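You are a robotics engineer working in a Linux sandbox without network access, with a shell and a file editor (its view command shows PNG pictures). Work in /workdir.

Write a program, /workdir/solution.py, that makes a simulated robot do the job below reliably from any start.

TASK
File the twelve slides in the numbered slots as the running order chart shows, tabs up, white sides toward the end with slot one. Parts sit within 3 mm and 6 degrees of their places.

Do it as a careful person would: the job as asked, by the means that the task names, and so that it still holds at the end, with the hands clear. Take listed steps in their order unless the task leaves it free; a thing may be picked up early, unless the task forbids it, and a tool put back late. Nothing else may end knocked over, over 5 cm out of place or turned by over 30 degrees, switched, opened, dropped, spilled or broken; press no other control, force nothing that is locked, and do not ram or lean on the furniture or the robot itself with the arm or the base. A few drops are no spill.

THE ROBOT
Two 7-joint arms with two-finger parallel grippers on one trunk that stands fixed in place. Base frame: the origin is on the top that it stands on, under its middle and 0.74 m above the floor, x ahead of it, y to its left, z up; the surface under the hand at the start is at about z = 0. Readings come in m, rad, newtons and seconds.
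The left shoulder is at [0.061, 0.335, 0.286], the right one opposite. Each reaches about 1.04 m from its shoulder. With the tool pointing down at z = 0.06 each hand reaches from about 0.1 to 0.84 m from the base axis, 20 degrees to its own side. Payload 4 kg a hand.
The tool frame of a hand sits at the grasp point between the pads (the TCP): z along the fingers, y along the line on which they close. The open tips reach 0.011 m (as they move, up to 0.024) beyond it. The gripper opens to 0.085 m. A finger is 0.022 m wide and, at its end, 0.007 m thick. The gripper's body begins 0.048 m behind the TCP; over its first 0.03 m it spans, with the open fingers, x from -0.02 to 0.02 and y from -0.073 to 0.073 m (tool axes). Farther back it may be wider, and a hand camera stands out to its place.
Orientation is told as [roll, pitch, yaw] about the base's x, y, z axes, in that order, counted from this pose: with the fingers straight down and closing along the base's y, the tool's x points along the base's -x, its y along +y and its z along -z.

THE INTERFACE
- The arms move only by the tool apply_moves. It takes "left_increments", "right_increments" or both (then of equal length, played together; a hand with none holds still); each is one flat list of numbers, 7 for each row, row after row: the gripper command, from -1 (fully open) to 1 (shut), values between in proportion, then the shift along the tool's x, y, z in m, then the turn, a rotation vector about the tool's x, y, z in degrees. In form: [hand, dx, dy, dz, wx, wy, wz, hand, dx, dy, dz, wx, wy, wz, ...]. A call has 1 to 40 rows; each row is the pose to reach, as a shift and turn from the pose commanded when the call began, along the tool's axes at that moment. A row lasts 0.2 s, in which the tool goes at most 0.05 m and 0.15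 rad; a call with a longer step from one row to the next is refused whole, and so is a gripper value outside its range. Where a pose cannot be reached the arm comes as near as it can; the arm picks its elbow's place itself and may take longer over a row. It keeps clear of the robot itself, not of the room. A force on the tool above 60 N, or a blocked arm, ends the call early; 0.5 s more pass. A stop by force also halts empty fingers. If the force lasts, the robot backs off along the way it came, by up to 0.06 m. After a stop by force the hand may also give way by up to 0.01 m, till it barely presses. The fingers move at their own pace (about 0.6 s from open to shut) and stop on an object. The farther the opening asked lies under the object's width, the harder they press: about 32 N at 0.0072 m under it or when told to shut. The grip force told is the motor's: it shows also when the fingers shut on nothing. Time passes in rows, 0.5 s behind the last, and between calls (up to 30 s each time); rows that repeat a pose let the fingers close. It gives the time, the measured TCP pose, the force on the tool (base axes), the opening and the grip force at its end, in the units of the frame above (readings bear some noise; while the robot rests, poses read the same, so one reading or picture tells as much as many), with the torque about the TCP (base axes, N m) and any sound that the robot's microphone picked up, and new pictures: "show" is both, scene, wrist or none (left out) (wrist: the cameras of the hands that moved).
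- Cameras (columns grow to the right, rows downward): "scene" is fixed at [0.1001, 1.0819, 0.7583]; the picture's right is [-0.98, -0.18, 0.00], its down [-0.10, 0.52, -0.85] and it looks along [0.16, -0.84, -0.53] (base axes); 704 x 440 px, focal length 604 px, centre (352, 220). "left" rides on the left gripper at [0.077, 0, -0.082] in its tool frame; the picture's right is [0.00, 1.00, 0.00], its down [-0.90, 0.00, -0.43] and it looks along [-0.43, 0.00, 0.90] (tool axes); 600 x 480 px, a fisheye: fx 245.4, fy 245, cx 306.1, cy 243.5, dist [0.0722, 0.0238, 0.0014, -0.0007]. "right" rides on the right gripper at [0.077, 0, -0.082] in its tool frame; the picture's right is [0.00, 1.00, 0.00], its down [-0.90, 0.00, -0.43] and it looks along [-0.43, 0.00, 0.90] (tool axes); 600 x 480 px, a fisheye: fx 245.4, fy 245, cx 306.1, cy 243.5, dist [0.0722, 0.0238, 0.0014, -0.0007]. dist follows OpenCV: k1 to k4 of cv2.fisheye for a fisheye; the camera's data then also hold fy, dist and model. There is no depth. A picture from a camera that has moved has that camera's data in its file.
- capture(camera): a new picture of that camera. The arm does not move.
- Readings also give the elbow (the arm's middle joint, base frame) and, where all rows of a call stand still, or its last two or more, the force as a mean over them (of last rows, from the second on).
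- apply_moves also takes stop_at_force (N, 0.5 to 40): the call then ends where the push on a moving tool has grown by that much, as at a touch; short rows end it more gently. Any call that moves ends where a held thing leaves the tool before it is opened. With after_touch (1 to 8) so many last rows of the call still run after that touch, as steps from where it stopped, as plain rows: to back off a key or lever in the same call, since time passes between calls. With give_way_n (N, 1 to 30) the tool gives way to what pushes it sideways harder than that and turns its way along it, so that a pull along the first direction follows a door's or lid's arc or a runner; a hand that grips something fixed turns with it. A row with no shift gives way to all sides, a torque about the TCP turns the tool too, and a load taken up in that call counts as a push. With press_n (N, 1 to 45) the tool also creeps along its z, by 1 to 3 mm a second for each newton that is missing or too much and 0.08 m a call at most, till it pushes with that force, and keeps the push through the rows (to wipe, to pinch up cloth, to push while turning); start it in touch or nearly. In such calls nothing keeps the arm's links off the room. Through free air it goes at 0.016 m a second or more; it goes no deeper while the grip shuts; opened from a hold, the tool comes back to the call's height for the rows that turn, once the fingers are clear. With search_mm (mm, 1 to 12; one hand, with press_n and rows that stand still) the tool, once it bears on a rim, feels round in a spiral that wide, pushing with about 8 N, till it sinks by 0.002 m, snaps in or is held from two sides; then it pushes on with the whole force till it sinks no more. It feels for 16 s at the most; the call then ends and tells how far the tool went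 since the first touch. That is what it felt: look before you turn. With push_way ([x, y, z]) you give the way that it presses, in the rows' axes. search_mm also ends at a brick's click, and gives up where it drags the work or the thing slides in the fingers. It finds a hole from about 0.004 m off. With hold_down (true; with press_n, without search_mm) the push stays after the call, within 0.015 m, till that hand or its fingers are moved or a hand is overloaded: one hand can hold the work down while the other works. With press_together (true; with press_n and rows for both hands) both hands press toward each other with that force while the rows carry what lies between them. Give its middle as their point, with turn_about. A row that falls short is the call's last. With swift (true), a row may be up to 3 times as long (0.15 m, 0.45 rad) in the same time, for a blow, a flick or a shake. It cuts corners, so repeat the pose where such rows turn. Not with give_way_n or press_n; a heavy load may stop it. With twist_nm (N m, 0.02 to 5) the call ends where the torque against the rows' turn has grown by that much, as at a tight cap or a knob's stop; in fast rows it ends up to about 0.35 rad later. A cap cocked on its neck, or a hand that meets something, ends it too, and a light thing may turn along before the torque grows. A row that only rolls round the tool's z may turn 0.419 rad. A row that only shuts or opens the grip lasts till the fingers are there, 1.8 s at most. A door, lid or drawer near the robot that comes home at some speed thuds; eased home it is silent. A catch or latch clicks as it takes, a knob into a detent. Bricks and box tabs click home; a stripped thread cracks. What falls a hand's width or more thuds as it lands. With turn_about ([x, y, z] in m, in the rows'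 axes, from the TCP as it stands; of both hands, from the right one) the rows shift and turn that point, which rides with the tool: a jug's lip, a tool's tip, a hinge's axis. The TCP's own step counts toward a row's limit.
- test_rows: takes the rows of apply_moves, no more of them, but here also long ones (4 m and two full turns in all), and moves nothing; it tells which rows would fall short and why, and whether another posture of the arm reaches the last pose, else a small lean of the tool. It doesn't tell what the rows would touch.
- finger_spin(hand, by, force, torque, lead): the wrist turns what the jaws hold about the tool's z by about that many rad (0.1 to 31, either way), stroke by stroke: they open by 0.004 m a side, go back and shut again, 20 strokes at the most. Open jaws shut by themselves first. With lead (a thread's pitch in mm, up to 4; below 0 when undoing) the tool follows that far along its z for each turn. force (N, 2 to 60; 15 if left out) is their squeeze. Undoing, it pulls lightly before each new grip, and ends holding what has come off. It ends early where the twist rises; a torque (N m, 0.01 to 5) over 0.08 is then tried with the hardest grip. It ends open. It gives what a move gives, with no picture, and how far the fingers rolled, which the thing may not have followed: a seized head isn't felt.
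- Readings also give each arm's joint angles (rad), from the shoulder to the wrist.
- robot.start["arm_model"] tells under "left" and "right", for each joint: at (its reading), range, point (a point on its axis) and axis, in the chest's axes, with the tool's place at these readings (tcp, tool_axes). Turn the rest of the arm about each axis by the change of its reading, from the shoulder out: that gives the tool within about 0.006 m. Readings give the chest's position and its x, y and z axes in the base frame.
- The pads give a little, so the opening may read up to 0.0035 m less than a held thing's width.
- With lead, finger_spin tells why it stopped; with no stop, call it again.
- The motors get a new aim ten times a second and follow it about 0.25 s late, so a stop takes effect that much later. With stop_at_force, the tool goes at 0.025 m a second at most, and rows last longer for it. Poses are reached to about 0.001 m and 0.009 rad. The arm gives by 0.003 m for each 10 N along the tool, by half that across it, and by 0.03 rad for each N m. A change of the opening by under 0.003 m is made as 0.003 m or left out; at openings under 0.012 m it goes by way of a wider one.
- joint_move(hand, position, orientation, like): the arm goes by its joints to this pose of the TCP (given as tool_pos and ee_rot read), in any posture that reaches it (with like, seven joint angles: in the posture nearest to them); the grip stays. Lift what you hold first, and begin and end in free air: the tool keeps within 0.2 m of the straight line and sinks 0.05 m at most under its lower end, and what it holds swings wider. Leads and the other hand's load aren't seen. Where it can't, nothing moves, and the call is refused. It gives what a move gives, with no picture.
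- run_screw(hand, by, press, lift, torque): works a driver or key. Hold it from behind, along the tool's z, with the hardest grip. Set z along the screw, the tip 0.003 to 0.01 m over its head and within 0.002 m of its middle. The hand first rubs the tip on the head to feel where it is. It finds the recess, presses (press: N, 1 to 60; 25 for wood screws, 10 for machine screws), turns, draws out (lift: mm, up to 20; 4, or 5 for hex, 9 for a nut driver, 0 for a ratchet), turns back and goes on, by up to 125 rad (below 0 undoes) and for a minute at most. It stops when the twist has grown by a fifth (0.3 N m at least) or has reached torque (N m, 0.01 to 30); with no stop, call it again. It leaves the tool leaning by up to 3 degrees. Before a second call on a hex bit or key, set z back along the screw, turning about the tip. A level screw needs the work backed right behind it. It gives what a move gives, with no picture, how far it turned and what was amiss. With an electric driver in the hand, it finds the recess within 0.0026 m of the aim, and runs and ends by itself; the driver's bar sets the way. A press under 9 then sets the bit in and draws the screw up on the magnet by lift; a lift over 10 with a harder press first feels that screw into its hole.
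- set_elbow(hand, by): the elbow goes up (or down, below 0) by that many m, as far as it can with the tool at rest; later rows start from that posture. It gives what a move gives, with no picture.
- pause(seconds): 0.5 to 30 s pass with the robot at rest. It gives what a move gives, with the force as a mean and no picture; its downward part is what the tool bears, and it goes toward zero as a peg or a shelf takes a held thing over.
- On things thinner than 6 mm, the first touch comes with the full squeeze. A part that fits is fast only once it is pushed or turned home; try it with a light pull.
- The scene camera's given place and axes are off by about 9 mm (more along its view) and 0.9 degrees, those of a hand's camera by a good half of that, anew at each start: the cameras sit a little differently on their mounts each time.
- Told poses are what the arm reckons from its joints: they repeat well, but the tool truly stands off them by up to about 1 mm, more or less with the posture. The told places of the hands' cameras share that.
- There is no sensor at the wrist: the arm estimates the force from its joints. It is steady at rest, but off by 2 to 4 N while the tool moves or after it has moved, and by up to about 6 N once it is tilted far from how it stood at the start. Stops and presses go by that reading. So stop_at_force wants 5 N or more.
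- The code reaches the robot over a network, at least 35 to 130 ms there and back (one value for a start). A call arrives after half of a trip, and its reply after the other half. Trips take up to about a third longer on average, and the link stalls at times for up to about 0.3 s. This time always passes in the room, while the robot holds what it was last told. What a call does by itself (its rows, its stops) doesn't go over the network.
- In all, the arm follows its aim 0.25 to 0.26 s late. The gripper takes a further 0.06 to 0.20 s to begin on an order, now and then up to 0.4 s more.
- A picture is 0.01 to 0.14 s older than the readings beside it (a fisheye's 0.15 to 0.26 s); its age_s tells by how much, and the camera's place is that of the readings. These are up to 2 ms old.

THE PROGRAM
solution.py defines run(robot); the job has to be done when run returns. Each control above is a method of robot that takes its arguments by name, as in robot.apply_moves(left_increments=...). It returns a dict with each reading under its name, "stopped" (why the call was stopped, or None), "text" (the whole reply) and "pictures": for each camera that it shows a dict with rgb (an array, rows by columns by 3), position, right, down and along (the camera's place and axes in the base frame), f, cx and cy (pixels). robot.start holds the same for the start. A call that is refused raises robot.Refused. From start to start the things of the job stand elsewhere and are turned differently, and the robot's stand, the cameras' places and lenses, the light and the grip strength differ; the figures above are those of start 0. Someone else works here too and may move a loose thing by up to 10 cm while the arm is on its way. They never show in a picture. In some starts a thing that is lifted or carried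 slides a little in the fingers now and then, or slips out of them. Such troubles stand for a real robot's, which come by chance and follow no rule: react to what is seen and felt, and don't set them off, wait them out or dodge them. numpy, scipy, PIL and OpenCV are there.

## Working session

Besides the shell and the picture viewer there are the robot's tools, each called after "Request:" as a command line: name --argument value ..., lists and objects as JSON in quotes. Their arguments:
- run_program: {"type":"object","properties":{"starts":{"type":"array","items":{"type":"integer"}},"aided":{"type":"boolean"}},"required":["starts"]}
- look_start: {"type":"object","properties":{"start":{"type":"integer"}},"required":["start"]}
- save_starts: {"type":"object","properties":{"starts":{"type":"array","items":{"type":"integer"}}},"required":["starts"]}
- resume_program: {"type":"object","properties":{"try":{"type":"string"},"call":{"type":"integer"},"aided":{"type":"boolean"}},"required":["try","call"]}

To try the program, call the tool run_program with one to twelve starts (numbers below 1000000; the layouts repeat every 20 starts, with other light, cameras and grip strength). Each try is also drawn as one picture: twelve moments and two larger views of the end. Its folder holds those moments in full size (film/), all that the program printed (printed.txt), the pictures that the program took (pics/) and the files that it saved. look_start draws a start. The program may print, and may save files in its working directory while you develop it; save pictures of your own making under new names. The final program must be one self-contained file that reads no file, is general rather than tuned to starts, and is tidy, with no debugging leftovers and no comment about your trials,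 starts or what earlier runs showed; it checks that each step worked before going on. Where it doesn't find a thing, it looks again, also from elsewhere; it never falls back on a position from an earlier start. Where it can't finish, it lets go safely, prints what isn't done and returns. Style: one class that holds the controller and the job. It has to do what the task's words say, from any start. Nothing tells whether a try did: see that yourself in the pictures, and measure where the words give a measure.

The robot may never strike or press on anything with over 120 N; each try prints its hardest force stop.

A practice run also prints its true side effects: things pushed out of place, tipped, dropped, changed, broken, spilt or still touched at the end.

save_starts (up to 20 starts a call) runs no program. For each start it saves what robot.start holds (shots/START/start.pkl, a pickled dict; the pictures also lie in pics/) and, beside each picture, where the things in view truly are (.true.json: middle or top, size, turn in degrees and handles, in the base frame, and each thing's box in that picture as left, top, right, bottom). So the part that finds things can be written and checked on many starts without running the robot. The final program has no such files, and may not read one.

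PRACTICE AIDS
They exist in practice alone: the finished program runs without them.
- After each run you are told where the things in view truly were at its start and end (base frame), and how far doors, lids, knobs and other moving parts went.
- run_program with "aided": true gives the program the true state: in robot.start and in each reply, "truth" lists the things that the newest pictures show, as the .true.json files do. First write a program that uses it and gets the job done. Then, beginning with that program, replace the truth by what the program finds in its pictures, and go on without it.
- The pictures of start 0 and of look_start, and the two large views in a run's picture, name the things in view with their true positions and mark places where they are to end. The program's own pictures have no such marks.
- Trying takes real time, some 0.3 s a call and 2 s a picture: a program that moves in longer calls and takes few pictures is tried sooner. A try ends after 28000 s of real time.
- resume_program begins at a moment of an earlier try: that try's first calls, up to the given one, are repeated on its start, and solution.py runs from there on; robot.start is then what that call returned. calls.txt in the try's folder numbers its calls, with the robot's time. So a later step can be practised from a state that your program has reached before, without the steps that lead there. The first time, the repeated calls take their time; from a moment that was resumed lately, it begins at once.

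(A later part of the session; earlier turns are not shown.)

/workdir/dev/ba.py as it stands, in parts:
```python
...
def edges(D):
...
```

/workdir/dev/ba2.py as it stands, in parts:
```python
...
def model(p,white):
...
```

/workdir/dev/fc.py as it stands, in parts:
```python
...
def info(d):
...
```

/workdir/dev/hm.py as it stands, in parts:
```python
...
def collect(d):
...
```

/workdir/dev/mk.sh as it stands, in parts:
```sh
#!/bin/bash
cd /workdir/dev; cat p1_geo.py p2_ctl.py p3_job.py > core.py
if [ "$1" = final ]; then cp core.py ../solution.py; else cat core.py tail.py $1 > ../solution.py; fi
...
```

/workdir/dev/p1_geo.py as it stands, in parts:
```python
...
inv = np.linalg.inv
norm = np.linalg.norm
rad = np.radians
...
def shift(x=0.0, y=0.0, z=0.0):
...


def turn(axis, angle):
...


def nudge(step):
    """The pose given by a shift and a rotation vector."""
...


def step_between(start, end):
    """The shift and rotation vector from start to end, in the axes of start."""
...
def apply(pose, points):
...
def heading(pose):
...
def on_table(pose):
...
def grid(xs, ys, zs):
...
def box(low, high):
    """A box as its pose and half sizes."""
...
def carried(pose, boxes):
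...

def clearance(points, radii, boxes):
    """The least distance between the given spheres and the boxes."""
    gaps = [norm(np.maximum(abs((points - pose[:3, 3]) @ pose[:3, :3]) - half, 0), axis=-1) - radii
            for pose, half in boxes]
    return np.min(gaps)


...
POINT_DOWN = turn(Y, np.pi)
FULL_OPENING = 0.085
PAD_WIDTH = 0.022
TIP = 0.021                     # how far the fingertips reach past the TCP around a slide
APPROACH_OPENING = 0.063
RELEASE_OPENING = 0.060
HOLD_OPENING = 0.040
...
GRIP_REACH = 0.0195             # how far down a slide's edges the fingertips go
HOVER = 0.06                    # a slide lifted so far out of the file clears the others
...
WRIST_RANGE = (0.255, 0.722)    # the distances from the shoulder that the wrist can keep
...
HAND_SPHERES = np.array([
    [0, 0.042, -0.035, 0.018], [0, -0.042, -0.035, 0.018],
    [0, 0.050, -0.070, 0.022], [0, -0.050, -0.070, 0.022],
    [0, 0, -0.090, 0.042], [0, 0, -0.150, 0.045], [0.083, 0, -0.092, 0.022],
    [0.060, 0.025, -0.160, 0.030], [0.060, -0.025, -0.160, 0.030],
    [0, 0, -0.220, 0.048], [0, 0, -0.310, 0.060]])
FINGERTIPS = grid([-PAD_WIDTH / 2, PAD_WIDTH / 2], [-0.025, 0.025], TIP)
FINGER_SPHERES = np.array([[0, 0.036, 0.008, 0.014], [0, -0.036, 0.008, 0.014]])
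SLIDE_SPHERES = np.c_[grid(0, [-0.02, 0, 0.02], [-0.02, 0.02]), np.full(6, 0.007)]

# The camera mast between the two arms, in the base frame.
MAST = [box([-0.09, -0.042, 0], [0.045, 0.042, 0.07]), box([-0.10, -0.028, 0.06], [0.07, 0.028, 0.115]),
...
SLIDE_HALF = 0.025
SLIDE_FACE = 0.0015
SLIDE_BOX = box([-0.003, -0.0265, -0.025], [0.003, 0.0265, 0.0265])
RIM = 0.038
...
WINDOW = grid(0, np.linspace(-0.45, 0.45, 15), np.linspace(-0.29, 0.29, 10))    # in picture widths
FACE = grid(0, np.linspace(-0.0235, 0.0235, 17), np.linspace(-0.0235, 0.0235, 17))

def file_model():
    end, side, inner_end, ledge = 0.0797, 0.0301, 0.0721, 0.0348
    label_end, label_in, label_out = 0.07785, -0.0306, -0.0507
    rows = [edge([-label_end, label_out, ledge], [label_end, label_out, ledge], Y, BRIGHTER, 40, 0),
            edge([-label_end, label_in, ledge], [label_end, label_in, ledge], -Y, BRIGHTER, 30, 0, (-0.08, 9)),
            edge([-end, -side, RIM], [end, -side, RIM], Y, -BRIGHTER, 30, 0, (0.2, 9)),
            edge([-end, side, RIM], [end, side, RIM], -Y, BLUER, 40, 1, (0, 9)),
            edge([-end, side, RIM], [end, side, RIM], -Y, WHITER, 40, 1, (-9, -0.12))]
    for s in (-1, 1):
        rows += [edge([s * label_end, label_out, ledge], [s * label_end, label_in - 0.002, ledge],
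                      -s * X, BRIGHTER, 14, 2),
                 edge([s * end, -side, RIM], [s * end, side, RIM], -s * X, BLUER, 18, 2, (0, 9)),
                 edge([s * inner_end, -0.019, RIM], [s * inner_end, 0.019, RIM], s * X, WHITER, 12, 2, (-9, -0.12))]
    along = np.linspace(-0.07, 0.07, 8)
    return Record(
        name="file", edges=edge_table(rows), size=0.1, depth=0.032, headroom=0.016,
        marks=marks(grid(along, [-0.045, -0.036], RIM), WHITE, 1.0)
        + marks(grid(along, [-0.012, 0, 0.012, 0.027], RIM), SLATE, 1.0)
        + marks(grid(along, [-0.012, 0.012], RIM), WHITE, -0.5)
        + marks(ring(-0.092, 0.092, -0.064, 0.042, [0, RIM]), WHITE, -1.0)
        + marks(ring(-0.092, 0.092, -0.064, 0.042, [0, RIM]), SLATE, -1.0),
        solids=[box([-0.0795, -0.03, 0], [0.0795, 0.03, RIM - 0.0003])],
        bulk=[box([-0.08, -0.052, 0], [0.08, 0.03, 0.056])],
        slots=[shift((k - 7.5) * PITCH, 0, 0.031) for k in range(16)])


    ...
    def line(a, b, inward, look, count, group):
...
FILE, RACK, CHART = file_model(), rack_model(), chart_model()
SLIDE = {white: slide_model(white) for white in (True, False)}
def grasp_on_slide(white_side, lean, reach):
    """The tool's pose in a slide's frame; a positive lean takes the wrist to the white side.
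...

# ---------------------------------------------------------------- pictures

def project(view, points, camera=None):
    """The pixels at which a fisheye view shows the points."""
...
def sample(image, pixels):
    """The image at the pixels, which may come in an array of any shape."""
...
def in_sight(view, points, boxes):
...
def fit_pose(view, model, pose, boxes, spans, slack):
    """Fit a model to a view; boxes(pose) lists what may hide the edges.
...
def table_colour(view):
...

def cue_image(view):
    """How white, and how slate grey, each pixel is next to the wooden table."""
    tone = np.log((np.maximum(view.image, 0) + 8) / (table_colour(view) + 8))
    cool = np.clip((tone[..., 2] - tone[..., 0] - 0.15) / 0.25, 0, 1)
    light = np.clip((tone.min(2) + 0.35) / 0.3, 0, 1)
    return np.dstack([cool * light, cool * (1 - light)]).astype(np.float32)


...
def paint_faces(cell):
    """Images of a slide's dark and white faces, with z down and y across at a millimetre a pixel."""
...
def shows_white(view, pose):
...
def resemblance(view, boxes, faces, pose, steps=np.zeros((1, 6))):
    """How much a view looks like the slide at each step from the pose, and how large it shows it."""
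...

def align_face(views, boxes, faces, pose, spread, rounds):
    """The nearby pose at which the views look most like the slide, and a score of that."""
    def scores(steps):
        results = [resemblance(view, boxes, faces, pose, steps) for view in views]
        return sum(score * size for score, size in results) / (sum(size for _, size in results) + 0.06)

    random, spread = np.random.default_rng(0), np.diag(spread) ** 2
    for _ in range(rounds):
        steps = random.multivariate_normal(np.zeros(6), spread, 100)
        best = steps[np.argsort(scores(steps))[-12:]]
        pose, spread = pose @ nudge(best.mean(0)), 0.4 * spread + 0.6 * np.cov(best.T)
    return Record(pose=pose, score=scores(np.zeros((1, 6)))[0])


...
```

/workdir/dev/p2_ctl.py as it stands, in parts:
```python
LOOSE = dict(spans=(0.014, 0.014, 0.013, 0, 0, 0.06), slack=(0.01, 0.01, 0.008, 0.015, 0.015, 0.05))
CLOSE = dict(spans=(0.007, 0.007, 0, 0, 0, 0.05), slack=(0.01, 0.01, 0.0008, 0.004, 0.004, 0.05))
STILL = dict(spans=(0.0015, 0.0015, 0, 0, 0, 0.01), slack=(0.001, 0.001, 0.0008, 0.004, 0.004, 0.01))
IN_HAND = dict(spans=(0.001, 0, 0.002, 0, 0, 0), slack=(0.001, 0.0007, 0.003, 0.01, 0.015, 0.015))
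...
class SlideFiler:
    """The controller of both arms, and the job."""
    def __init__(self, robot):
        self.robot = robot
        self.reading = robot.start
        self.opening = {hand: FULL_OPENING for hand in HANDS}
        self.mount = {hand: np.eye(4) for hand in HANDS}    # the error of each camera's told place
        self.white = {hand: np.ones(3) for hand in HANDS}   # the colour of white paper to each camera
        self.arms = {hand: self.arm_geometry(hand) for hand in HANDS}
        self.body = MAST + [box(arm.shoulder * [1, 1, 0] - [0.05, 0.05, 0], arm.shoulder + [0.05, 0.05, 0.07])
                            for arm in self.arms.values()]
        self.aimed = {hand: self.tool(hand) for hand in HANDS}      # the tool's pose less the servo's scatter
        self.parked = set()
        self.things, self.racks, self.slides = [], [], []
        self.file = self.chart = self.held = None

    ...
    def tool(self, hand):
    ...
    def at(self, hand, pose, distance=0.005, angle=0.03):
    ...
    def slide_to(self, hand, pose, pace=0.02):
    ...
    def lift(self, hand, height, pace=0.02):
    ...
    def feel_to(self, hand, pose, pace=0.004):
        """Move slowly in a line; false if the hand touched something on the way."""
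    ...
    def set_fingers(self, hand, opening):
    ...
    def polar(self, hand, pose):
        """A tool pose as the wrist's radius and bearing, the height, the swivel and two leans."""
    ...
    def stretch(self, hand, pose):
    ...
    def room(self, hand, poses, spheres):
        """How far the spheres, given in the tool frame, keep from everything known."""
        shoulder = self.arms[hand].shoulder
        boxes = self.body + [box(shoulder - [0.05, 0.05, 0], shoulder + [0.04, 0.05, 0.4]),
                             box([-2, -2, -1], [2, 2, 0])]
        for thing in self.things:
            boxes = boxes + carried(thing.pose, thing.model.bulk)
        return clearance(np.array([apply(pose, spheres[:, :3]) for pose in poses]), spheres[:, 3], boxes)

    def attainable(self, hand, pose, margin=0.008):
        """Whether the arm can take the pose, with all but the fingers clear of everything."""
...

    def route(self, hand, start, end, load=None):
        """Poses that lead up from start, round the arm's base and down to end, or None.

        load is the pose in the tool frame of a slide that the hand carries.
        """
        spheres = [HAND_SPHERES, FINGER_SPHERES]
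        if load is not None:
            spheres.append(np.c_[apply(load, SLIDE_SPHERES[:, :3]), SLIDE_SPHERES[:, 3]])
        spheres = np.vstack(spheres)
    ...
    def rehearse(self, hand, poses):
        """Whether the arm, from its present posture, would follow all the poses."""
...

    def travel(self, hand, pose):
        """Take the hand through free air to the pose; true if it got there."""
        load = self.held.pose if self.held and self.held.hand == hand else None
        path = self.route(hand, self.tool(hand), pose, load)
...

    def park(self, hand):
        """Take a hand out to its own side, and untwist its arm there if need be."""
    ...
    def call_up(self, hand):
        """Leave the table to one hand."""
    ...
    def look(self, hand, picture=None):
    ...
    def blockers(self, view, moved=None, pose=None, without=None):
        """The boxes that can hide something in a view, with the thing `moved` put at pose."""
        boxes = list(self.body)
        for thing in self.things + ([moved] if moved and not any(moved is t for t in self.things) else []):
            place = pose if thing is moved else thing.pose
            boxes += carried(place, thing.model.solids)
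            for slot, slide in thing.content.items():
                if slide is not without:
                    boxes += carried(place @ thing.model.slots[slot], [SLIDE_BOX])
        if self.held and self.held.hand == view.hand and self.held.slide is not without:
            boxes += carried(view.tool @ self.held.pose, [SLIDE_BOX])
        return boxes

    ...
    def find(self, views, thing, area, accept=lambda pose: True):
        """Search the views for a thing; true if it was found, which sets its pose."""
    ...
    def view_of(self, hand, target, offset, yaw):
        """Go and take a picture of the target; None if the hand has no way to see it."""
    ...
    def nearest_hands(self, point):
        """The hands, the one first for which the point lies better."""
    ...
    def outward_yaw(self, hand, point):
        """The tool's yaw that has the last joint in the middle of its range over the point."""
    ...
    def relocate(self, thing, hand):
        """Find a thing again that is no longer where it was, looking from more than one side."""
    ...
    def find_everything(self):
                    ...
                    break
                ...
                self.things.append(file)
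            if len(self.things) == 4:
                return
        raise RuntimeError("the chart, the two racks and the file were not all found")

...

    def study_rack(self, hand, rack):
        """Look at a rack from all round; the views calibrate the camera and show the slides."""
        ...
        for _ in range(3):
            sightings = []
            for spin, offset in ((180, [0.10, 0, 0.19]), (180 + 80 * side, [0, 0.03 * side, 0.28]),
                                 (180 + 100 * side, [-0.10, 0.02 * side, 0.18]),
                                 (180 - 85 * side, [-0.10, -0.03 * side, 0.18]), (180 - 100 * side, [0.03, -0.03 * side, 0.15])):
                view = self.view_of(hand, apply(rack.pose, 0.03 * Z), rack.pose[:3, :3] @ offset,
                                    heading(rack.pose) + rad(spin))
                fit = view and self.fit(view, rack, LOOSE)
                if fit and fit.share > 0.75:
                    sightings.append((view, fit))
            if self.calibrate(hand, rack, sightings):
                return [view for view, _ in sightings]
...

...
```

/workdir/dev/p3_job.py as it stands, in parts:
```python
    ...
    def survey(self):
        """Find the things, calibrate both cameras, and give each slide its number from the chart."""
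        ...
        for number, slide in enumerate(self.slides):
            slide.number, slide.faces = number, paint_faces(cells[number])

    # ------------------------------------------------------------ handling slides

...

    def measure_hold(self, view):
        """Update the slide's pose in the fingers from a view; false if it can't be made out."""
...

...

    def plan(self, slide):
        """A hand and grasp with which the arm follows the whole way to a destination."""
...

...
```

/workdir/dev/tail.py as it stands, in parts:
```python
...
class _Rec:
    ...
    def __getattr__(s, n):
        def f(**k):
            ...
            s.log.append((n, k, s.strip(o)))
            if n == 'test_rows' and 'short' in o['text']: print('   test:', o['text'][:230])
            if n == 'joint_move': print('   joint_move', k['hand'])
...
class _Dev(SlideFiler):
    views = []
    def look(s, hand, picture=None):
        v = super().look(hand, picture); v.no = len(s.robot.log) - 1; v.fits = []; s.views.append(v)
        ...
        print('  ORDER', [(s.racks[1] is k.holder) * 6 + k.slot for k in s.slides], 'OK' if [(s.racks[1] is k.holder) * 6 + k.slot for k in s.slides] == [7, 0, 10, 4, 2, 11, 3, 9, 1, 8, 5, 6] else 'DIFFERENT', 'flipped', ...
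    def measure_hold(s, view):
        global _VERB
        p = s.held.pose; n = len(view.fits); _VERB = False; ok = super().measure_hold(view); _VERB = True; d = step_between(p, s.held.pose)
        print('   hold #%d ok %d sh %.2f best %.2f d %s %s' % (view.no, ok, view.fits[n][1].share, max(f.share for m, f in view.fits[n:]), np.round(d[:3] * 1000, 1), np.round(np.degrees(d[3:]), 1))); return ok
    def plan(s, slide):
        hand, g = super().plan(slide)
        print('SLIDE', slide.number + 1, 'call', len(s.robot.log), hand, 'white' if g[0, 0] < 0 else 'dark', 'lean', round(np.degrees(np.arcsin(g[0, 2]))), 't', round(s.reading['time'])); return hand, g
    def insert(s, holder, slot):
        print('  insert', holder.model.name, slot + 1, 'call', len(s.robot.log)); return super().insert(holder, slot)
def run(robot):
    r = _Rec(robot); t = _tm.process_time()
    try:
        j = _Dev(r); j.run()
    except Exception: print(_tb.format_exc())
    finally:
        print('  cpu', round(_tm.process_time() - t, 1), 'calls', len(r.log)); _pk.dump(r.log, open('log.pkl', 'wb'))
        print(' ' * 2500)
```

```bash
cd /workdir/dev; python3 - <<'E'
def sub(f,*pairs):
    s=open(f).read()
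    for a,b in pairs:
        assert s.count(a)==1,(f,a,s.count(a)); s=s.replace(a,b)
    open(f,'w').write(s)
s=open('p1_geo.py').read()
a=s.index("def align_face(")
s=s[:a]+'''def align_face(views, boxes, faces, pose):
    """The nearby pose at which the views look most like the slide, and a score of that."""
    def scores(steps):
        results = [resemblance(view, boxes, faces, pose, steps) for view in views]
        return sum(score * size for score, size in results) / (sum(size for _, size in results) + 0.06)

    sight = apply(inv(pose), views[0].camera[:3, 3])
    steps = np.linspace(-0.14, 0.14, 41)[:, None] * np.r_[sight, 0, 0, 0]
    pose = pose @ nudge(steps[scores(steps).argmax()])
    random, spread = np.random.default_rng(0), np.diag([0.004, 0.002, 0.002, 0.1, 0.15, 0.15]) ** 2
    for _ in range(10):
        steps = random.multivariate_normal(np.zeros(6), spread, 100)
        best = steps[np.argsort(scores(steps))[-12:]]
        pose, spread = pose @ nudge(best.mean(0)), 0.5 * spread + 0.6 * np.cov(best.T)
    return Record(pose=pose, score=scores(np.zeros((1, 6)))[0])


def face_patterns(faces):
    """Patches that show a slide in all attitudes to a camera, their masks, and the two turns that give each."""
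    faces = [cv2.GaussianBlur(face, (0, 0), 1.2) for face in faces]
    patterns, masks, turns = [], [], []
    for white, (slant, ways) in product((False, True), ((0, 1), (37, 4), (53, 6), (65, 8))):
        for way, spin in product(np.arange(ways) * np.pi / ways, rad(np.arange(0, 360, 15))):
            facing = turn(Z, spin - way) @ turn(Y, rad(-90 if white else 90))
            turns.append([turn(Z, way) @ turn(X, rad(sign * slant)) @ facing for sign in (1, -1)])
            places = PATCH @ inv(turns[-1][0][:2, 1:3]).T * PATCH_STEP * 1000
            masks.append(abs(places).max(1) < 23.5)
            pattern = sample(faces[white], places + 24.5)
            pattern = (pattern - pattern[masks[-1]].mean()) * masks[-1][:, None]
            patterns.append(pattern.ravel() / norm(pattern))
    return np.array(patterns), np.array(masks, np.float32), turns


def coarse_faces(view, boxes, faces, centre, radius, count):
    """Rough poses at which a view may show the slide, on or above the table round the centre."""
    patterns, masks, turns = face_patterns(faces)
    span = np.arange(-radius, radius, PATCH_STEP)
    points = grid(centre[0] + span, centre[1] + span, [0.005, 0.05])
    points = points[(norm(points[:, :2] - centre[:2], axis=1) < radius) & in_sight(view, points, boxes)]
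    sights, pixels = apply(inv(view.camera), points), project(view, points)
    scales = PATCH_STEP * view.focal[0] * 2 / (norm(sights, axis=1) + sights[:, 2])     # pixels to a step
    levels, areas, peaks = np.round(np.log(scales) / 0.12), 3 * masks.sum(1), []
    for level in np.unique(levels):
        part, scale = np.flatnonzero(levels == level), np.exp(0.12 * level)
        image = cv2.GaussianBlur(np.float32(view.image / view.white), (0, 0), 0.35 * scale)
        patches = sample(image, pixels[part, None] + scale * PATCH)
        spreads = (patches ** 2).sum(2) @ masks.T - (patches.sum(2) @ masks.T) ** 2 / areas + 0.003 * areas
        scores = patches.reshape(len(part), -1) @ patterns.T / np.sqrt(spreads) * areas / (areas + 25)
        peaks += zip(scores.max(1), scores.argmax(1), part)
    poses, taken = [], []
    for _, pattern, k in sorted(peaks, reverse=True):
        if len(taken) < count and all(norm(pixels[k] - pixels[other]) > 6 for other in taken):
            taken.append(k)
            toward = Rotation.align_vectors([sights[k]], [Z])[0].as_rotvec()
            poses += [view.camera @ nudge(np.r_[sights[k], toward]) @ way for way in turns[pattern]]
    return poses
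'''
open('p1_geo.py','w').write(s)
sub('p1_geo.py',
("FACE = grid(","PATCH, PATCH_STEP = grid(np.arange(-9, 10), np.arange(-9, 10), 0)[:, :2], 0.0036\nFACE = grid("),
('''def clearance(points, radii, boxes):
    """The least distance between the given spheres and the boxes."""
    gaps = [norm(np.maximum(abs((points - pose[:3, 3]) @ pose[:3, :3]) - half, 0), axis=-1) - radii
            for pose, half in boxes]
    return np.min(gaps)
''','''def clearance(points, boxes):
    """The distance from each point to the nearest of the boxes."""
    return np.min([norm(np.maximum(abs((points - pose[:3, 3]) @ pose[:3, :3]) - half, 0), axis=-1)
                   for pose, half in boxes], axis=0)
'''),
("FINGER_SPHERES = ","FINGERS = grid(np.linspace(-0.011, 0.011, 8), [-0.038, -0.03, -0.025, 0.025, 0.03, 0.038], TIP - np.linspace(0, 0.03, 9))\nFINGER_SPHERES = "),
("# The camera mast between","TABLE = box([-2, -2, -1], [2, 2, 0])\n\n# The camera mast between"),
("solids=[box([-0.0795, -0.03, 0], [0.0795, 0.03, RIM - 0.0003])],","solids=[box([-0.0795, -0.03, 0], [0.0795, 0.03, RIM - 0.0003]),\n                box([-0.0775, -0.0502, 0], [0.0775, -0.03, ledge - 0.0005])],"),
('''# ---------------------------------------------------------------- pictures
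''','''def corner_grasp(lean, bite):
    """A leaning grasp for a slide that lies on something: the pads end `bite` past its far face."""
    side = np.sign(lean)
    corner = shift(side * (SLIDE_FACE + bite), 0, SLIDE_HALF - 0.013)
    return (corner @ turn(Y, -lean) @ shift(-side * PAD_WIDTH / 2, 0, TIP)
            @ turn(Z, 0 if side > 0 else np.pi) @ POINT_DOWN)


# The grasps for a fallen slide, with the cost of each.
LOOSE_GRASPS = [(grasp_on_slide(side, rad(lean), GRIP_REACH), abs(lean) / 20)
                for side, lean in product((True, False), (0, 19, -19))]
LOOSE_GRASPS += [(corner_grasp(rad(side * lean), bite), 1.0 + (bite == 0))
                 for side, lean, bite in product((1, -1), (28, 35, 44, 55, 70, 90, 110), (0.005, 0))]


# ---------------------------------------------------------------- pictures
'''),
('''def cue_image(view):
    """How white, and how slate grey, each pixel is next to the wooden table."""
    tone = np.log((np.maximum(view.image, 0) + 8) / (table_colour(view) + 8))
''','''def tone_image(view):
    """The colours of a view against that of the wooden table."""
    return np.log((np.maximum(view.image, 0) + 8) / (table_colour(view) + 8))


def shows_table(view, points):
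    tone = sample(np.float32(tone_image(view)), project(view, points))
    return in_sight(view, points, []) & (np.ptp(tone, axis=1) < 0.3) & (tone.mean(1) > -0.7)


def cue_image(view):
    """How white, and how slate grey, each pixel is."""
    tone = tone_image(view)
'''))
sub('p2_ctl.py',
("self.file = self.chart = self.held = None","self.file = self.chart = self.held = self.clutter = None"),
('''        boxes = self.body + [box(shoulder - [0.05, 0.05, 0], shoulder + [0.04, 0.05, 0.4]),
                             box([-2, -2, -1], [2, 2, 0])]
        for thing in self.things:
            boxes = boxes + carried(thing.pose, thing.model.bulk)
        return clearance(np.array([apply(pose, spheres[:, :3]) for pose in poses]), spheres[:, 3], boxes)
''','''        boxes = self.bulk() + [box(shoulder - [0.05, 0.05, 0], shoulder + [0.04, 0.05, 0.4]), TABLE]
        return np.min(clearance(np.array([apply(pose, spheres[:, :3]) for pose in poses]), boxes) - spheres[:, 3])

    def bulk(self):
        return self.body + [part for thing in self.things for part in carried(thing.pose, thing.model.bulk)]

    def solids(self, without=None, moved=None, pose=None):
        """The things and the slides in them as close boxes, with the thing `moved` put at pose."""
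        boxes = list(self.body)
        for thing in self.things + ([moved] if moved and not any(moved is t for t in self.things) else []):
            place = pose if thing is moved else thing.pose
            boxes += carried(place, thing.model.solids)
            for slot, slide in thing.content.items():
                if slide is not without:
                    boxes += carried(place @ thing.model.slots[slot], [SLIDE_BOX])
        return boxes

    def finger_room(self, pose, slide):
        """How far the fingers, open round the slide or shut on it, keep from everything else."""
        return clearance(apply(pose, FINGERS), self.solids(slide) + [TABLE]).min()

    def over_clutter(self, pose):
        """Whether a low part of the hand is above something on the table that is not known."""
        centres, radii = apply(pose, HAND_SPHERES[:, :3]), HAND_SPHERES[:, 3]
        low = centres[:, 2] - radii < 0.11
        return bool((norm(centres[low, None, :2] - self.clutter[:, :2], axis=2) < radii[low, None]).any())
'''),
('''    def route(self, hand, start, end, load=None):''','''    def strain(self, hand, pose):
        """A cost that grows as the pose nears the limits of the arm, or an obstacle."""
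        _, bearing, _, swivel, _, _ = self.polar(hand, pose)
        inward = -pose[0, 2] * np.cos(bearing) - pose[1, 2] * np.sin(bearing)
        return (max(abs(swivel) - rad(120), 0) / rad(15) + max(inward - 0.45, 0) / 0.1
                + max(abs(self.stretch(hand, pose) - np.mean(WRIST_RANGE)) - 0.19, 0) / 0.015
                + max(0.025 - self.room(hand, [pose], HAND_SPHERES), 0) / 0.01)

    def route(self, hand, start, end, load=None):'''),
('''    def travel(self, hand, pose):''','''    def can_follow(self, hand, pose, load=None, onward=None):
        """Whether the arm can go to the pose, and carry the load from there to the pose onward."""
        there = self.route(hand, self.tool(hand), pose, load if onward is None else None)
        across = [] if onward is None else self.route(hand, pose, onward, load)
        return there is not None and across is not None and self.rehearse(hand, there + across)

    def travel(self, hand, pose):'''),
('''        boxes = list(self.body)
        for thing in self.things + ([moved] if moved and not any(moved is t for t in self.things) else []):
            place = pose if thing is moved else thing.pose
            boxes += carried(place, thing.model.solids)
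            for slot, slide in thing.content.items():
                if slide is not without:
                    boxes += carried(place @ thing.model.slots[slot], [SLIDE_BOX])
        if self.held and''','''        boxes = self.solids(without, moved, pose)
        if self.held and'''),
('''            if len(self.things) == 4:
                return
''','''            if len(self.things) == 4:
                return self.find_clutter(views)
'''),
('''    def study_rack(self, hand, rack):''','''    def find_clutter(self, views):
        """Note the places, away from the known things, that no view shows as bare table."""
        points = grid(np.arange(-0.1, 0.8, 0.015), np.arange(-0.75, 0.75, 0.015), 0)
        bare = np.any([shows_table(view, points) for view in views], axis=0)
        self.clutter = points[~bare & (clearance(points, self.bulk()) > 0.04)]

    def study_rack(self, hand, rack):'''),
('''            sightings = []
''','''            views = []
'''),
('''                view = self.view_of(hand, apply(rack.pose, 0.03 * Z), rack.pose[:3, :3] @ offset,
                                    heading(rack.pose) + rad(spin))
                fit = view and self.fit(view, rack, LOOSE)
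                if fit and fit.share > 0.75:
                    sightings.append((view, fit))
''','''                views += filter(None, [self.view_of(hand, apply(rack.pose, 0.03 * Z), rack.pose[:3, :3] @ offset,
                                                    heading(rack.pose) + rad(spin))])
            ways = [(pose, [self.fit(view, rack, LOOSE, pose) for view in views])
                    for pose in (rack.pose, rack.pose @ turn(Z, np.pi))]
            rack.pose, fits = max(ways, key=lambda way: sum(fit.share for fit in way[1]))
            sightings = [(view, fit) for view, fit in zip(views, fits) if fit.share > 0.75]
'''))
s=open('p3_job.py').read()
s=s[:s.index("    # ------------------------------------------------------------ handling slides")]
s=s.replace("            slide.number, slide.faces = number, paint_faces(cells[number])\n","            slide.number, slide.faces, slide.lies, slide.failed = number, paint_faces(cells[number]), None, []\n")
s+='''    # ------------------------------------------------------------ slides and slots

    @staticmethod
    def place(spot):
        """The pose of a slide in its slot."""
        return spot.holder.pose @ spot.holder.model.slots[spot.slot] @ spot.facing

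    def home(self, slide):
        return Record(holder=self.file, slot=slide.number, facing=np.eye(4))

    def filed(self, slide):
        return slide.holder is self.file and slide.slot == slide.number and slide.facing[0, 0] > 0

    def free_spots(self, file_slots):
        slots = list(product([self.file], file_slots)) + list(product(self.racks, range(len(RACK.slots))))
        return [Record(holder=holder, slot=slot, facing=turn(Z, spin))
                for spin in (0, np.pi) for holder, slot in slots if slot not in holder.content]

    def destinations(self, slide):
        """Where a slide may go: its own slot, else a free one from which it can be taken on."""
        yield self.home(slide)
        for spot in self.free_spots((15, 13)):
            if self.grasps(slide, spot, self.home(slide)):
                yield spot

    @staticmethod
    def note_put(slide, spot):
        slide.holder, slide.slot, slide.facing = spot.holder, spot.slot, spot.facing
        spot.holder.content[spot.slot] = slide

    def note_loose(self, slide, pose):
        """Note that a slide is neither in a slot nor held, and was last at about this pose."""
        if slide.holder:
            del slide.holder.content[slide.slot]
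        self.held, slide.holder, slide.lies = None, None, pose

    def confirm(self, view, thing):
        """Update a thing's place from a view; false if it had to be looked for elsewhere.

        A few edges do to show that the thing is still there, but it takes more to move it.
        """
        for ranges in (STILL, CLOSE, LOOSE):
            fit = self.fit(view, thing, ranges)
            moved = norm(fit.pose[:2, 3] - thing.pose[:2, 3])
            if fit.share > 0.85 and (moved < 0.002 or fit.pinned > 0.75 and len(fit.matches.points) > 35):
                thing.pose = shift(z=fit.pose[2, 3]) @ on_table(fit.pose)
                return True
        if not self.relocate(thing, view.hand):
            raise RuntimeError(f"the {thing.model.name} could not be found again")
        return False

    def gripping(self, hand):
        return abs(self.reading[hand + "_finger_gap"] - 2 * SLIDE_HALF) < 0.005

    def measure_hold(self, view):
        """Update the slide's pose in the fingers from a view; false if it can't be made out.

        Its picture tells how far it has slid down, and its edges where exactly it is.
        """
        slide, pose = self.held.slide, view.tool @ self.held.pose
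        boxes = self.blockers(view, without=slide)
        slips = grid(np.linspace(-0.001, 0.001, 3), 0, np.arange(-0.016, 0.0045, 0.001))
        scores, _ = resemblance(view, boxes, slide.faces, pose, np.c_[slips, 0 * slips])
        if scores.max() < 0.55:
            return False
        pose = pose @ shift(z=slips[scores.argmax(), 2])
        fit = fit_pose(view, SLIDE[shows_white(view, pose)], pose, lambda _: boxes, **IN_HAND)
        self.held.pose = inv(view.tool) @ fit.pose
        return True

    def seen_in_slot(self, view, slide):
        errors = grid(np.linspace(-0.002, 0.002, 5), [-0.001, 0, 0.001], [-0.0015, 0, 0.0015])
        scores, _ = resemblance(view, self.blockers(view, without=slide), slide.faces, self.place(slide),
                                np.c_[errors, 0 * errors])
        return scores.max()

    @staticmethod
    def release_height(holder, hold):
        """How far above its seat a slide is let go, so that the fingertips stay off the holder."""
        reach = SLIDE_HALF - apply(inv(hold), FINGERTIPS)[:, 2].min()
        return max(0.0015, reach - holder.model.headroom)

    def can_put(self, hand, slide, hold, spot):
        """Whether a hand with this hold of the slide fits over the slot."""
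        height = self.release_height(spot.holder, hold)
        put = shift(z=height) @ self.place(spot) @ inv(hold)
        return (height < 0.011 and self.attainable(hand, put, 0.004) and self.attainable(hand, shift(z=HOVER) @ put)
                and self.finger_room(put, slide) > 0)

    def grasps(self, slide, source, target):
        """The hands and grasps that can take a slide from one slot to the other, best first."""
        options = []
        for hand, white_side, lean in product(HANDS, (True, False), rad([0, 10, -10, 19, -19, 28, -28])):
            grasp = grasp_on_slide(white_side, lean, min(GRIP_REACH, source.holder.model.headroom))
            if all(self.can_put(hand, slide, inv(grasp), spot) for spot in (source, target)):
                eye = apply(grasp, self.arms[hand].camera[:3, 3])
                cost = abs(lean) / rad(8) + (hand in self.parked) + 0.3 * (not white_side)
                cost += max(0.35 - abs(eye[0]) / norm(eye), 0) / 0.07
                cost += sum(self.strain(hand, self.place(spot) @ grasp) for spot in (source, target))
                options.append((cost, hand, grasp))
        return [option[1:] for option in sorted(options, key=lambda option: option[0])]

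    # ------------------------------------------------------------ filing

    def plan(self, slide):
        """A hand and grasp with which the arm follows the whole way to a destination."""
        for spot in self.destinations(slide):
            for hand, grasp in self.grasps(slide, slide, spot):
                self.call_up(hand)
                if self.can_follow(hand, self.place(slide) @ grasp, inv(grasp), self.place(spot) @ grasp):
                    return hand, grasp
        raise RuntimeError(f"no way was found to take slide {slide.number + 1} to its slot")

    def grip(self, hand, slide, pose):
        """Shut the fingers on the slide at this pose; true if they hold it."""
        self.set_fingers(hand, HOLD_OPENING)
        self.note_loose(slide, pose)
        if self.gripping(hand):
            self.held = Record(slide=slide, hand=hand, pose=inv(self.tool(hand)) @ pose)
        else:
            self.set_fingers(hand, APPROACH_OPENING)
        return self.held is not None

    def fetch(self, slide, hand, grasp):
        """Take a slide out of its slot by its side edges."""
        def aim(height):
            return shift(z=height) @ self.place(slide) @ grasp

        self.opening[hand], depth = APPROACH_OPENING, slide.holder.model.depth
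        if not self.travel(hand, aim(HOVER)) or not self.confirm(self.look(hand), slide.holder):
            return
        if not self.at(hand, aim(HOVER), 0.004):
            self.slide_to(hand, aim(HOVER))
        if not (self.feel_to(hand, aim(0.035), 0.005) and self.feel_to(hand, aim(0.022)) and self.feel_to(hand, aim(0))):
            self.note_loose(slide, self.place(slide))
        elif self.grip(hand, slide, self.place(slide)):
            self.lift(hand, depth + 0.004, 0.005)
        self.lift(hand, 0.04)
        if self.held and self.gripping(hand):
            self.measure_hold(self.look(hand))

    def deliver(self):
        """Put the held slide into the first destination that the arm can reach, or else lay it down."""
        hand, slide, hold = self.held.hand, self.held.slide, self.held.pose
        for spot in self.destinations(slide):
            if self.can_put(hand, slide, hold, spot) and self.can_follow(hand, self.place(spot) @ inv(hold), hold):
                return self.insert(spot)
        self.lay_down()

    def insert(self, spot):
        """Lower the held slide into a slot by sight and feel, and let go once it is well in."""
        hand, slide, depth = self.held.hand, self.held.slide, spot.holder.model.depth

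        def aim(height):
            return shift(z=height) @ self.place(spot) @ inv(self.held.pose)

        def sighted():
            view = self.look(hand)
            return self.gripping(hand) and self.measure_hold(view) and self.confirm(view, spot.holder)

        if not self.travel(hand, aim(HOVER)) or not sighted():
            return
        self.slide_to(hand, aim(HOVER - 0.004))
        for _ in range(4):
            if not (self.feel_to(hand, aim(depth + 0.007)) and sighted()):
                break
            if self.feel_to(hand, aim(depth + 0.003)):
                self.feel_to(hand, aim(self.release_height(spot.holder, self.held.pose)), 0.003)
            if self.gripping(hand) and self.tool(hand)[2, 3] < aim(depth / 2)[2, 3]:
                return self.release(spot)
            self.lift(hand, 0.009, 0.005)
        self.lift(hand, 0.025, 0.005)

    def release(self, spot):
        """Let go of a slide in a slot, rise, and see that it sits there."""
        hand, slide = self.held.hand, self.held.slide
        self.set_fingers(hand, RELEASE_OPENING)
        self.held = None
        self.note_put(slide, spot)
        self.lift(hand, 0.025, 0.005)
        self.lift(hand, HOVER - 0.025)
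        view = self.look(hand)
        if not self.confirm(view, spot.holder) or self.seen_in_slot(view, slide) < 0.5:
            self.note_loose(slide, self.place(slide))

    # ------------------------------------------------------------ fallen slides

    def search(self, slide):
        """Find the pose of a slide that is in no known slot, looking from several sides."""
        centre = slide.lies[:3, 3] * [1, 1, 0]
        boxes, views = self.solids(), []
        slots = [self.place(spot) for spot in self.free_spots(range(len(FILE.slots)))]
        for attempt, (aside, height, radius) in enumerate(((0.06, 0.27, 0.16), (0.14, 0.24, 0.16), (0.14, 0.24, 0.2),
                                                           (0.14, 0.24, 0.2), (0.05, 0.36, 0.32), (0.15, 0.33, 0.4))):
            hand = self.nearest_hands(centre)[attempt % 4 == 3]
            self.call_up(hand)
            self.opening[hand] = FULL_OPENING
            yaw = self.outward_yaw(hand, centre) + rad((0, 100, -100)[attempt % 3])
            view = self.view_of(hand, centre, apply(turn(Z, yaw), [-aside, 0, height]), yaw)
            if view is None:
                continue
            views.insert(0, view)
            poses = coarse_faces(view, self.body + carried(self.chart.pose, CHART.bulk), slide.faces, centre, radius, 8)
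            poses += sorted(slots, key=lambda pose: -resemblance(view, boxes, slide.faces, pose)[0][0])[:3]
            guesses = sorted((align_face(views, boxes, slide.faces, pose) for pose in poses), key=lambda g: -g.score)
            found = guesses[0].score > 0.6 and self.inspect(slide, guesses, views)
            if found and found.score > 0.72:
                return found.pose
        raise RuntimeError(f"slide {slide.number + 1} could not be found")

    def inspect(self, slide, guesses, views):
        """Look closely from two sides at the best guess of a slide's pose, and improve it."""
        best = guesses[0].pose
        normal = best[:3, 0] * (-1 if shows_white(views[0], best) else 1)
        hand = self.nearest_hands(best[:3, 3])[0]
        self.call_up(hand)
        facing = np.arctan2(-normal[1], -normal[0]) if normal[2] < 0.9 else self.outward_yaw(hand, best[:3, 3])
        close = [self.view_of(hand, best[:3, 3], apply(turn(Z, yaw), [-0.1, 0, 0.18]), yaw)
                 for yaw in (facing + rad(40), facing - rad(40))]
        views = views[:1] + [view for view in close if view]
        fits = [align_face(views, self.solids(), slide.faces, guess.pose) for guess in guesses
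                if norm(guess.pose[:3, 3] - best[:3, 3]) < 0.04]
        return align_face(views, self.solids(), slide.faces, max(fits, key=lambda fit: fit.score).pose)

    def upright_holds(self, slide):
        """For each hand and grasp of a fallen slide, the slots that it could be put in with it."""
        spots = list(self.destinations(slide))
        return {(hand, k): [spot for spot in spots if self.can_put(hand, slide, inv(grasp), spot)]
                for hand in HANDS for k, (grasp, _) in enumerate(LOOSE_GRASPS)}

    def loose_grasps(self, slide, pose, holds, quarters=range(4)):
        """The ways to pick up a fallen slide, best first, each with the slots that it leads to."""
        options = []
        for quarter, k in product(quarters, range(len(LOOSE_GRASPS))):
            grasp = turn(X, quarter * np.pi / 2) @ LOOSE_GRASPS[k][0]
            pick = pose @ grasp
            if pick[2, 2] > -0.4 or abs(pick[2, 1]) > 0.7 or self.finger_room(shift(z=0.003) @ pick, slide) == 0:
                continue
            room = self.finger_room(shift(z=0.009) @ pick, slide)
            for hand in HANDS:
                if room > 0.002 and self.attainable(hand, pick, 0.004) and not self.over_clutter(pick):
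                    spots = holds[hand, k] if quarter == 0 else []
                    cost = LOOSE_GRASPS[k][1] + self.strain(hand, pick) + max(0.006 - room, 0) / 0.001
                    cost += (min(self.strain(hand, self.place(spot) @ grasp) for spot in spots) if spots
                             else 7 + 4 * pick[2, 2] + 4)
                    options.append(Record(cost=cost, hand=hand, grasp=grasp, spots=spots))
        return sorted(options, key=lambda option: option.cost)

    def recover(self, slide):
        """Find a slide that got away, and pick it up unless it stands in a slot."""
        pose = slide.lies = self.search(slide)
        for spot in self.free_spots(range(len(FILE.slots))):
            step = step_between(self.place(spot), pose)
            if norm(step[:3]) < 0.004 and norm(step[3:]) < rad(12):
                return self.note_put(slide, spot)
        if pose[2, 3] < 0.006 and abs(pose[2, 0]) > 0.97:
            pose = shift(*pose[:2, 3], SLIDE_FACE) @ self.flat(pose[2, 0], np.arctan2(pose[1, 1], pose[0, 1]))
        for option in self.loose_grasps(slide, pose, self.upright_holds(slide))[:30]:
            hand, pick = option.hand, pose @ option.grasp
            if any(norm(step_between(pick, tried)) < 0.02 for tried in slide.failed):
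                continue
            self.call_up(hand)
            onward = [self.place(spot) @ option.grasp for spot in option.spots[:3]] or [None]
            if any(self.can_follow(hand, pick, None if put is None else inv(option.grasp), put) for put in onward):
                return self.pick_up(slide, hand, pose, pick)
        raise RuntimeError(f"slide {slide.number + 1} has fallen where it can't be picked up")

    @staticmethod
    def flat(up, yaw):
        """The turn of a slide that lies with its dark side up (above zero) or down, and its y at the yaw."""
        return turn(Z, yaw - np.pi / 2) @ turn(Y, -np.sign(up) * np.pi / 2)

    def pick_up(self, slide, hand, pose, pick):
        """Come down square to the closing line, and grip with the fingertips on what is beneath."""
        away = Z - pick[2, 1] * pick[:3, 1]
        self.opening[hand] = RELEASE_OPENING
        if self.travel(hand, shift(*0.035 * away) @ pick) and self.feel_to(hand, shift(*0.012 * away) @ pick, 0.005):
            self.feel_to(hand, shift(*-0.001 * away) @ pick, 0.003)
        if not (self.at(hand, pick, 0.006, 0.05) and self.grip(hand, slide, pose)):
            slide.failed.append(pick)
            self.lift(hand, 0.04)

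    def resting_places(self):
        """Flat poses on the bare table, nearest first, from which the held slide can be set upright."""
        slide, holds = self.held.slide, self.upright_holds(self.held.slide)
        points = grid(np.arange(0.1, 0.6, 0.04), np.arange(-0.56, 0.57, 0.04), SLIDE_FACE)
        points = points[(clearance(points, self.bulk()) > 0.06)
                        & (norm(points[:, None] - self.clutter, axis=2).min(1, initial=1) > 0.06)]
        points = points[np.argsort(norm(points - self.tool(self.held.hand)[:3, 3], axis=1))]
        for limit, point, up, yaw in product((3, 6), points, (1, -1), rad(np.arange(0, 360, 30))):
            pose = shift(*point) @ self.flat(up, yaw)
            put = self.laying_pose(pose)
            if put is not None and any(option.cost < limit and option.spots
                                       for option in self.loose_grasps(slide, pose, holds, [0])):
                yield pose, put

    def laying_pose(self, rest):
        """The tool's pose from which the held slide settles or tips over into the flat pose; else None."""
        hand, hold = self.held.hand, self.held.pose
        for tilt in rad([0, 30, -30, 55, -55]):
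            put = rest @ inv(hold) @ shift(*hold[:3, 3]) @ turn(Y, tilt) @ shift(*-hold[:3, 3])
            parts = np.vstack([FINGERTIPS, apply(hold, grid([-SLIDE_FACE, SLIDE_FACE], [-0.025, 0.025], [-0.025, 0.025]))])
            put = shift(z=0.0005 - apply(put, parts)[:, 2].min()) @ put
            if put[2, 2] < -0.6 and self.attainable(hand, put) and not self.over_clutter(put):
                return put
        return None

    def lay_down(self):
        """Lay the held slide on the table, turned so that the next grasp can set it upright."""
        hand, slide = self.held.hand, self.held.slide
        for _, (rest, put) in zip(range(15), self.resting_places()):
            if any(norm(step_between(rest, tried)) < 0.1 for tried in slide.failed):
                continue
            if self.can_follow(hand, put, self.held.pose):
                slide.failed.append(rest)
                if self.travel(hand, shift(z=0.025) @ put):
                    self.feel_to(hand, put)
                    self.set_fingers(hand, APPROACH_OPENING)
                    self.note_loose(slide, rest)
                    self.lift(hand, 0.03, 0.01)
                return
        raise RuntimeError(f"slide {slide.number + 1} could not be taken to any slot")

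    # ------------------------------------------------------------ the job

    def file_slide(self, slide):
        for _ in range(24):
            if self.held and not self.gripping(self.held.hand):
                print(f"Slide {slide.number + 1} slipped out of the fingers; looking for it.")
                self.note_loose(slide, self.tool(self.held.hand) @ self.held.pose)
            if self.held:
                self.deliver()
            elif slide.holder is None:
                self.recover(slide)
            elif self.filed(slide):
                return
            else:
                self.fetch(slide, *self.plan(slide))
        raise RuntimeError(f"slide {slide.number + 1} would not go into its slot")

    def run(self):
        try:
            self.survey()
            for slide in self.slides:
                self.file_slide(slide)
        finally:
            for hand in HANDS:
                self.park(hand)


def run(robot):
    SlideFiler(robot).run()
'''
open('p3_job.py','w').write(s)
s=open('tail.py').read()
a=s.index("    def measure_hold("); b=s.index("    def plan(")
s=s[:a]+'''    def measure_hold(s, view):
        global _VERB
        p = s.held.pose; n = len(view.fits); _VERB = False; ok = super().measure_hold(view); _VERB = True; d = step_between(p, s.held.pose)
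        r = resemblance(view, s.blockers(view, without=s.held.slide), s.held.slide.faces, view.tool @ s.held.pose)[0][0]
        print('   hold #%d ok %d sh %.2f best %.2f d %s %s' % (view.no, ok, view.fits[-1][1].share if ok else 0, r, np.round(d[:3] * 1000, 1), np.round(np.degrees(d[3:]), 1))); return ok
    def seen_in_slot(s, view, slide):
        r = super().seen_in_slot(view, slide); print('   seat #%d %.2f' % (view.no, r)); return r
    def true(s, slide):
        name = 'lightning rainbow sunset moon lighthouse mountain oak sailboat dunes barn bridge sunflower'.split()[slide.number] + ' slide'
        for _, _, o in s.robot.log[::-1][:6]:
            for t in (o or {}).get('truth') or []:
                if t['name'] == name: return 'true %s yaw %s tilt %s z %s' % (t['centre'], t['yaw'], t['tilt'], t['foot_top_z'])
    def search(s, slide):
        t = _tm.process_time(); p = super().search(slide)
        print('  FOUND call', len(s.robot.log), np.round(p[:3, 3], 4), 'n', np.round(p[:3, 0], 2), 'up', np.round(p[:3, 2], 2), s.true(slide), 'cpu %.0f' % (_tm.process_time() - t)); return p
    def inspect(s, slide, guesses, views):
        f = super().inspect(slide, guesses, views)
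        print('   inspect #%d guess %.2f %s -> %.2f %s' % (views[0].no, guesses[0].score, np.round(guesses[0].pose[:3, 3], 3), f.score, np.round(f.pose[:3, 3], 3))); return f
    def pick_up(s, slide, hand, pose, pick):
        g = inv(pose) @ pick; n = len(s.robot.log); super().pick_up(slide, hand, pose, pick)
        print('  PICK call', n, hand, 'tool tilt', round(np.degrees(np.arccos(-pick[2, 2]))), 'z in slide', np.round(g[:3, 2], 2), 'held', bool(s.held), 'force', s.reading[hand + '_force'], 'gap', s.reading[hand + '_finger_gap'])
    def lay_down(s):
        n = len(s.robot.log); t = _tm.process_time(); k = s.held.slide; super().lay_down(); print('  LAY call', n, np.round(k.lies[:3, 3], 3), np.round(k.lies[:3, 2], 2), 'cpu %.0f' % (_tm.process_time() - t))
'''+s[b:]
s=s.replace('''    def insert(s, holder, slot):
        print('  insert', holder.model.name, slot + 1, 'call', len(s.robot.log)); return super().insert(holder, slot)''','''    def insert(s, spot):
        print('  insert', spot.holder.model.name, spot.slot + 1, 'flipped' * int(spot.facing[0, 0] < 0), 'call', len(s.robot.log)); return super().insert(spot)''')
s=s.replace("print('   test:', o['text'][:230])","print('   test:', o['text'][o['text'].find('('):][:100])")
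open('tail.py','w').write(s)
open('x_drop.py','w').write('''
_tr = SlideFiler.travel; _rng = np.random.default_rng(1); _dropped = set()
def _travel(s, hand, pose):
    if s.held and s.held.slide.number not in _dropped and s.held.slide.number in _DROP:
        _dropped.add(s.held.slide.number)
        path = s.route(hand, s.tool(hand), pose, s.held.pose); n = int(_rng.integers(3, max(4, min(len(path) - 1, 14))))
        path = (s.line(s.aimed[hand], path[0], 0.048) + path[1:])[:n + 2]
        rows = s.rows(hand, path); v = rows[hand + '_increments']
        for i in range(n - 1, len(path)): v[7 * i] = -0.5
        print('  FORCED DROP row', n); s.reading = s.robot.apply_moves(**rows); s.aimed[hand] = s.tool(hand); s.set_fingers(hand, 0.065)
        return False
    return _tr(s, hand, pose)
SlideFiler.travel = _travel
_fs = SlideFiler.file_slide
def _skip(s, slide):
    try: _fs(s, slide)
    except RuntimeError as e:
        print('FAIL', slide.number + 1, e, 'call', len(s.robot.log), s.true(slide))
        if s.held: raise
SlideFiler.file_slide = _skip
_DROP = set(range(12))
''')
E
sed -i 's/^_DROP = .*/_DROP = {0, 1, 2, 3}/' x_drop.py; cat >> x_drop.py <<'E'
_N = 4
def _run(s):
    s.survey()
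    for k in s.slides[:_N]: s.file_slide(k)
SlideFiler.run = _run
E
./mk.sh x_drop.py
cat > h2.py <<'E'
# offline: new measure_hold on logged hold views vs truth
from fc import *
import hm
E=[]
for d in sys.argv[1:]:
    cells,white,V=info(d); j=N.SlideFiler.__new__(N.SlideFiler); last=None
    for v,p0,boxes,t,k,key in hm.collect(d):
        v.image=cv2.GaussianBlur(np.asarray(cv2.imdecode(v.png,1),np.float32),(0,0),0.6); v.white=white[v.hand]
        if key!=last: j.held=N.Record(slide=N.Record(faces=N.paint_faces(cells[k])),pose=p0); last=key
        j.blockers=lambda view,without=None: boxes
        ok=j.measure_hold(v); r,size=N.resemblance(v,boxes,j.held.slide.faces,v.tool@j.held.pose)
        e=N.apply(N.inv(v.tool@j.held.pose),t['centre'])*1000; a=np.degrees(N.step_between(p0,j.held.pose)[3:]); E.append(np.r_[e,a,r[0]])
        if not ok or abs(e[0])>1.7 or abs(e[2])>2.2 or abs(a).max()>2.5 or r[0]<.65: print(d,v.no,'s',k+1,ok,e.round(1),a.round(1),r.round(2),round(size,2),'lean',round(np.degrees(np.arcsin(p0[2,0]))))
E=np.array(E); print(len(E),'mean',E.mean(0).round(2),'sd',E.std(0).round(2),'min',np.sort(E[:,6])[:12].round(2))
E
python3 h2.py 013_start19 013_start18 013_start14 013_start22 013_start11 2>&1 | tail -30
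```

```text
013_start14 276 s 11 False [-1.2  0.  -0.2] [-0. -0.  0.] [0.39] 0.72 lean -10
013_start22 87 s 2 True [ 0.1 -1.2  0.2] [-0.4  0.1 -0.4] [0.62] 0.49 lean 0
013_start22 126 s 4 True [0.2 0.6 0.6] [-0.   0.3  0.2] [0.6] 0.79 lean -19
013_start22 178 s 5 True [-0.5  0.8  0. ] [-0.1 -0.2  0.1] [0.52] 0.8 lean -19
013_start22 181 s 5 True [0.1 1.1 0.6] [-0.1 -0.5 -0. ] [0.58] 0.79 lean -19
013_start22 187 s 5 True [0.1 1.  0.9] [ 0.1 -0.4 -0.2] [0.59] 0.8 lean -19
013_start22 190 s 5 True [0.3 1.1 0. ] [-0.  -0.2  0.2] [0.58] 0.79 lean -19
013_start22 207 s 5 True [-0.3 -0.9  0.3] [ 0.1  0.3 -0. ] [0.59] 0.6 lean 0
013_start22 273 s 8 True [ 0.3 -0.8  0.4] [-0.4 -0.1 -0.1] [0.59] 0.62 lean 0
013_start22 296 s 9 False [-0.2  0.8 -0.3] [ 0.  0. -0.] [0.46] 0.88 lean -28
013_start22 299 s 9 True [-0.2  1.5  0.4] [ 0.  -0.5  0.1] [0.49] 0.88 lean -28
013_start22 302 s 9 True [0.  1.2 0.2] [-0.  -0.5  0.1] [0.53] 0.87 lean -28
013_start22 307 s 9 True [0.1 1.5 0.8] [-0.   0.5  0.1] [0.56] 0.86 lean -28
013_start22 327 s 10 True [-0.3 -1.2 -0.1] [ 0.2  0.5 -0.5] [0.63] 0.61 lean 0
013_start22 347 s 11 False [-0.7  0.1 -0.2] [-0. -0. -0.] [0.43] 0.88 lean -28
013_start22 350 s 11 True [-0.1  1.1  0. ] [-0.2 -0.9  0. ] [0.46] 0.87 lean -28
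013_start22 353 s 11 False [0.2 1.6 0.4] [-0.2 -0.9  0. ] [0.48] 0.87 lean -28
013_start11 57 s 1 False [ 0.1  0.6 -0.4] [-0. -0. -0.] [0.02] 0.72 lean -10
013_start11 60 s 1 False [-1.   0.3  0.4] [-0. -0. -0.] [0.34] 0.71 lean -10
013_start11 63 s 1 False [-0.2  0.2 -0.2] [-0. -0. -0.] [0.37] 0.71 lean -10
013_start11 79 s 2 True [ 0.4  0.6 -0.6] [0.2 0.2 0.2] [0.53] 0.58 lean 0
013_start11 101 s 3 True [-0.3  0.9 -0. ] [ 0.1  0.1 -0.1] [0.6] 0.6 lean 0
013_start11 123 s 4 True [-0.3  0.7 -1.5] [-0.2  0.6 -0. ] [0.63] 0.57 lean 0
013_start11 167 s 6 False [-0.3  0.3 -0.3] [ 0. -0.  0.] [0.23] 0.6 lean 0
013_start11 189 s 7 True [-0.6  0.3 -0. ] [-0.  -0.1  0.2] [0.59] 0.59 lean 0
013_start11 211 s 8 True [-0.4  1.1 -0.3] [0.1 0.2 0. ] [0.49] 0.58 lean 0
013_start11 233 s 9 True [-0.1  0.3 -0.3] [ 0.   0.4 -0.2] [0.63] 0.58 lean 0
013_start11 277 s 11 False [ 0.3 -0.5 -0.3] [-0. -0. -0.] [0.37] 0.6 lean 0
013_start11 299 s 12 True [-1.3  0.9 -0.5] [0.3 0.2 0.2] [0.56] 0.71 lean -10
195 mean [-0.27  0.03  0.1   0.04  0.12 -0.08  0.64] sd [0.61 0.79 0.62 0.2  0.34 0.17 0.17] min [-0.04  0.02  0.12  0.15  0.22  0.23  0.23  0.24  0.26  0.26  0.33  0.34]
```

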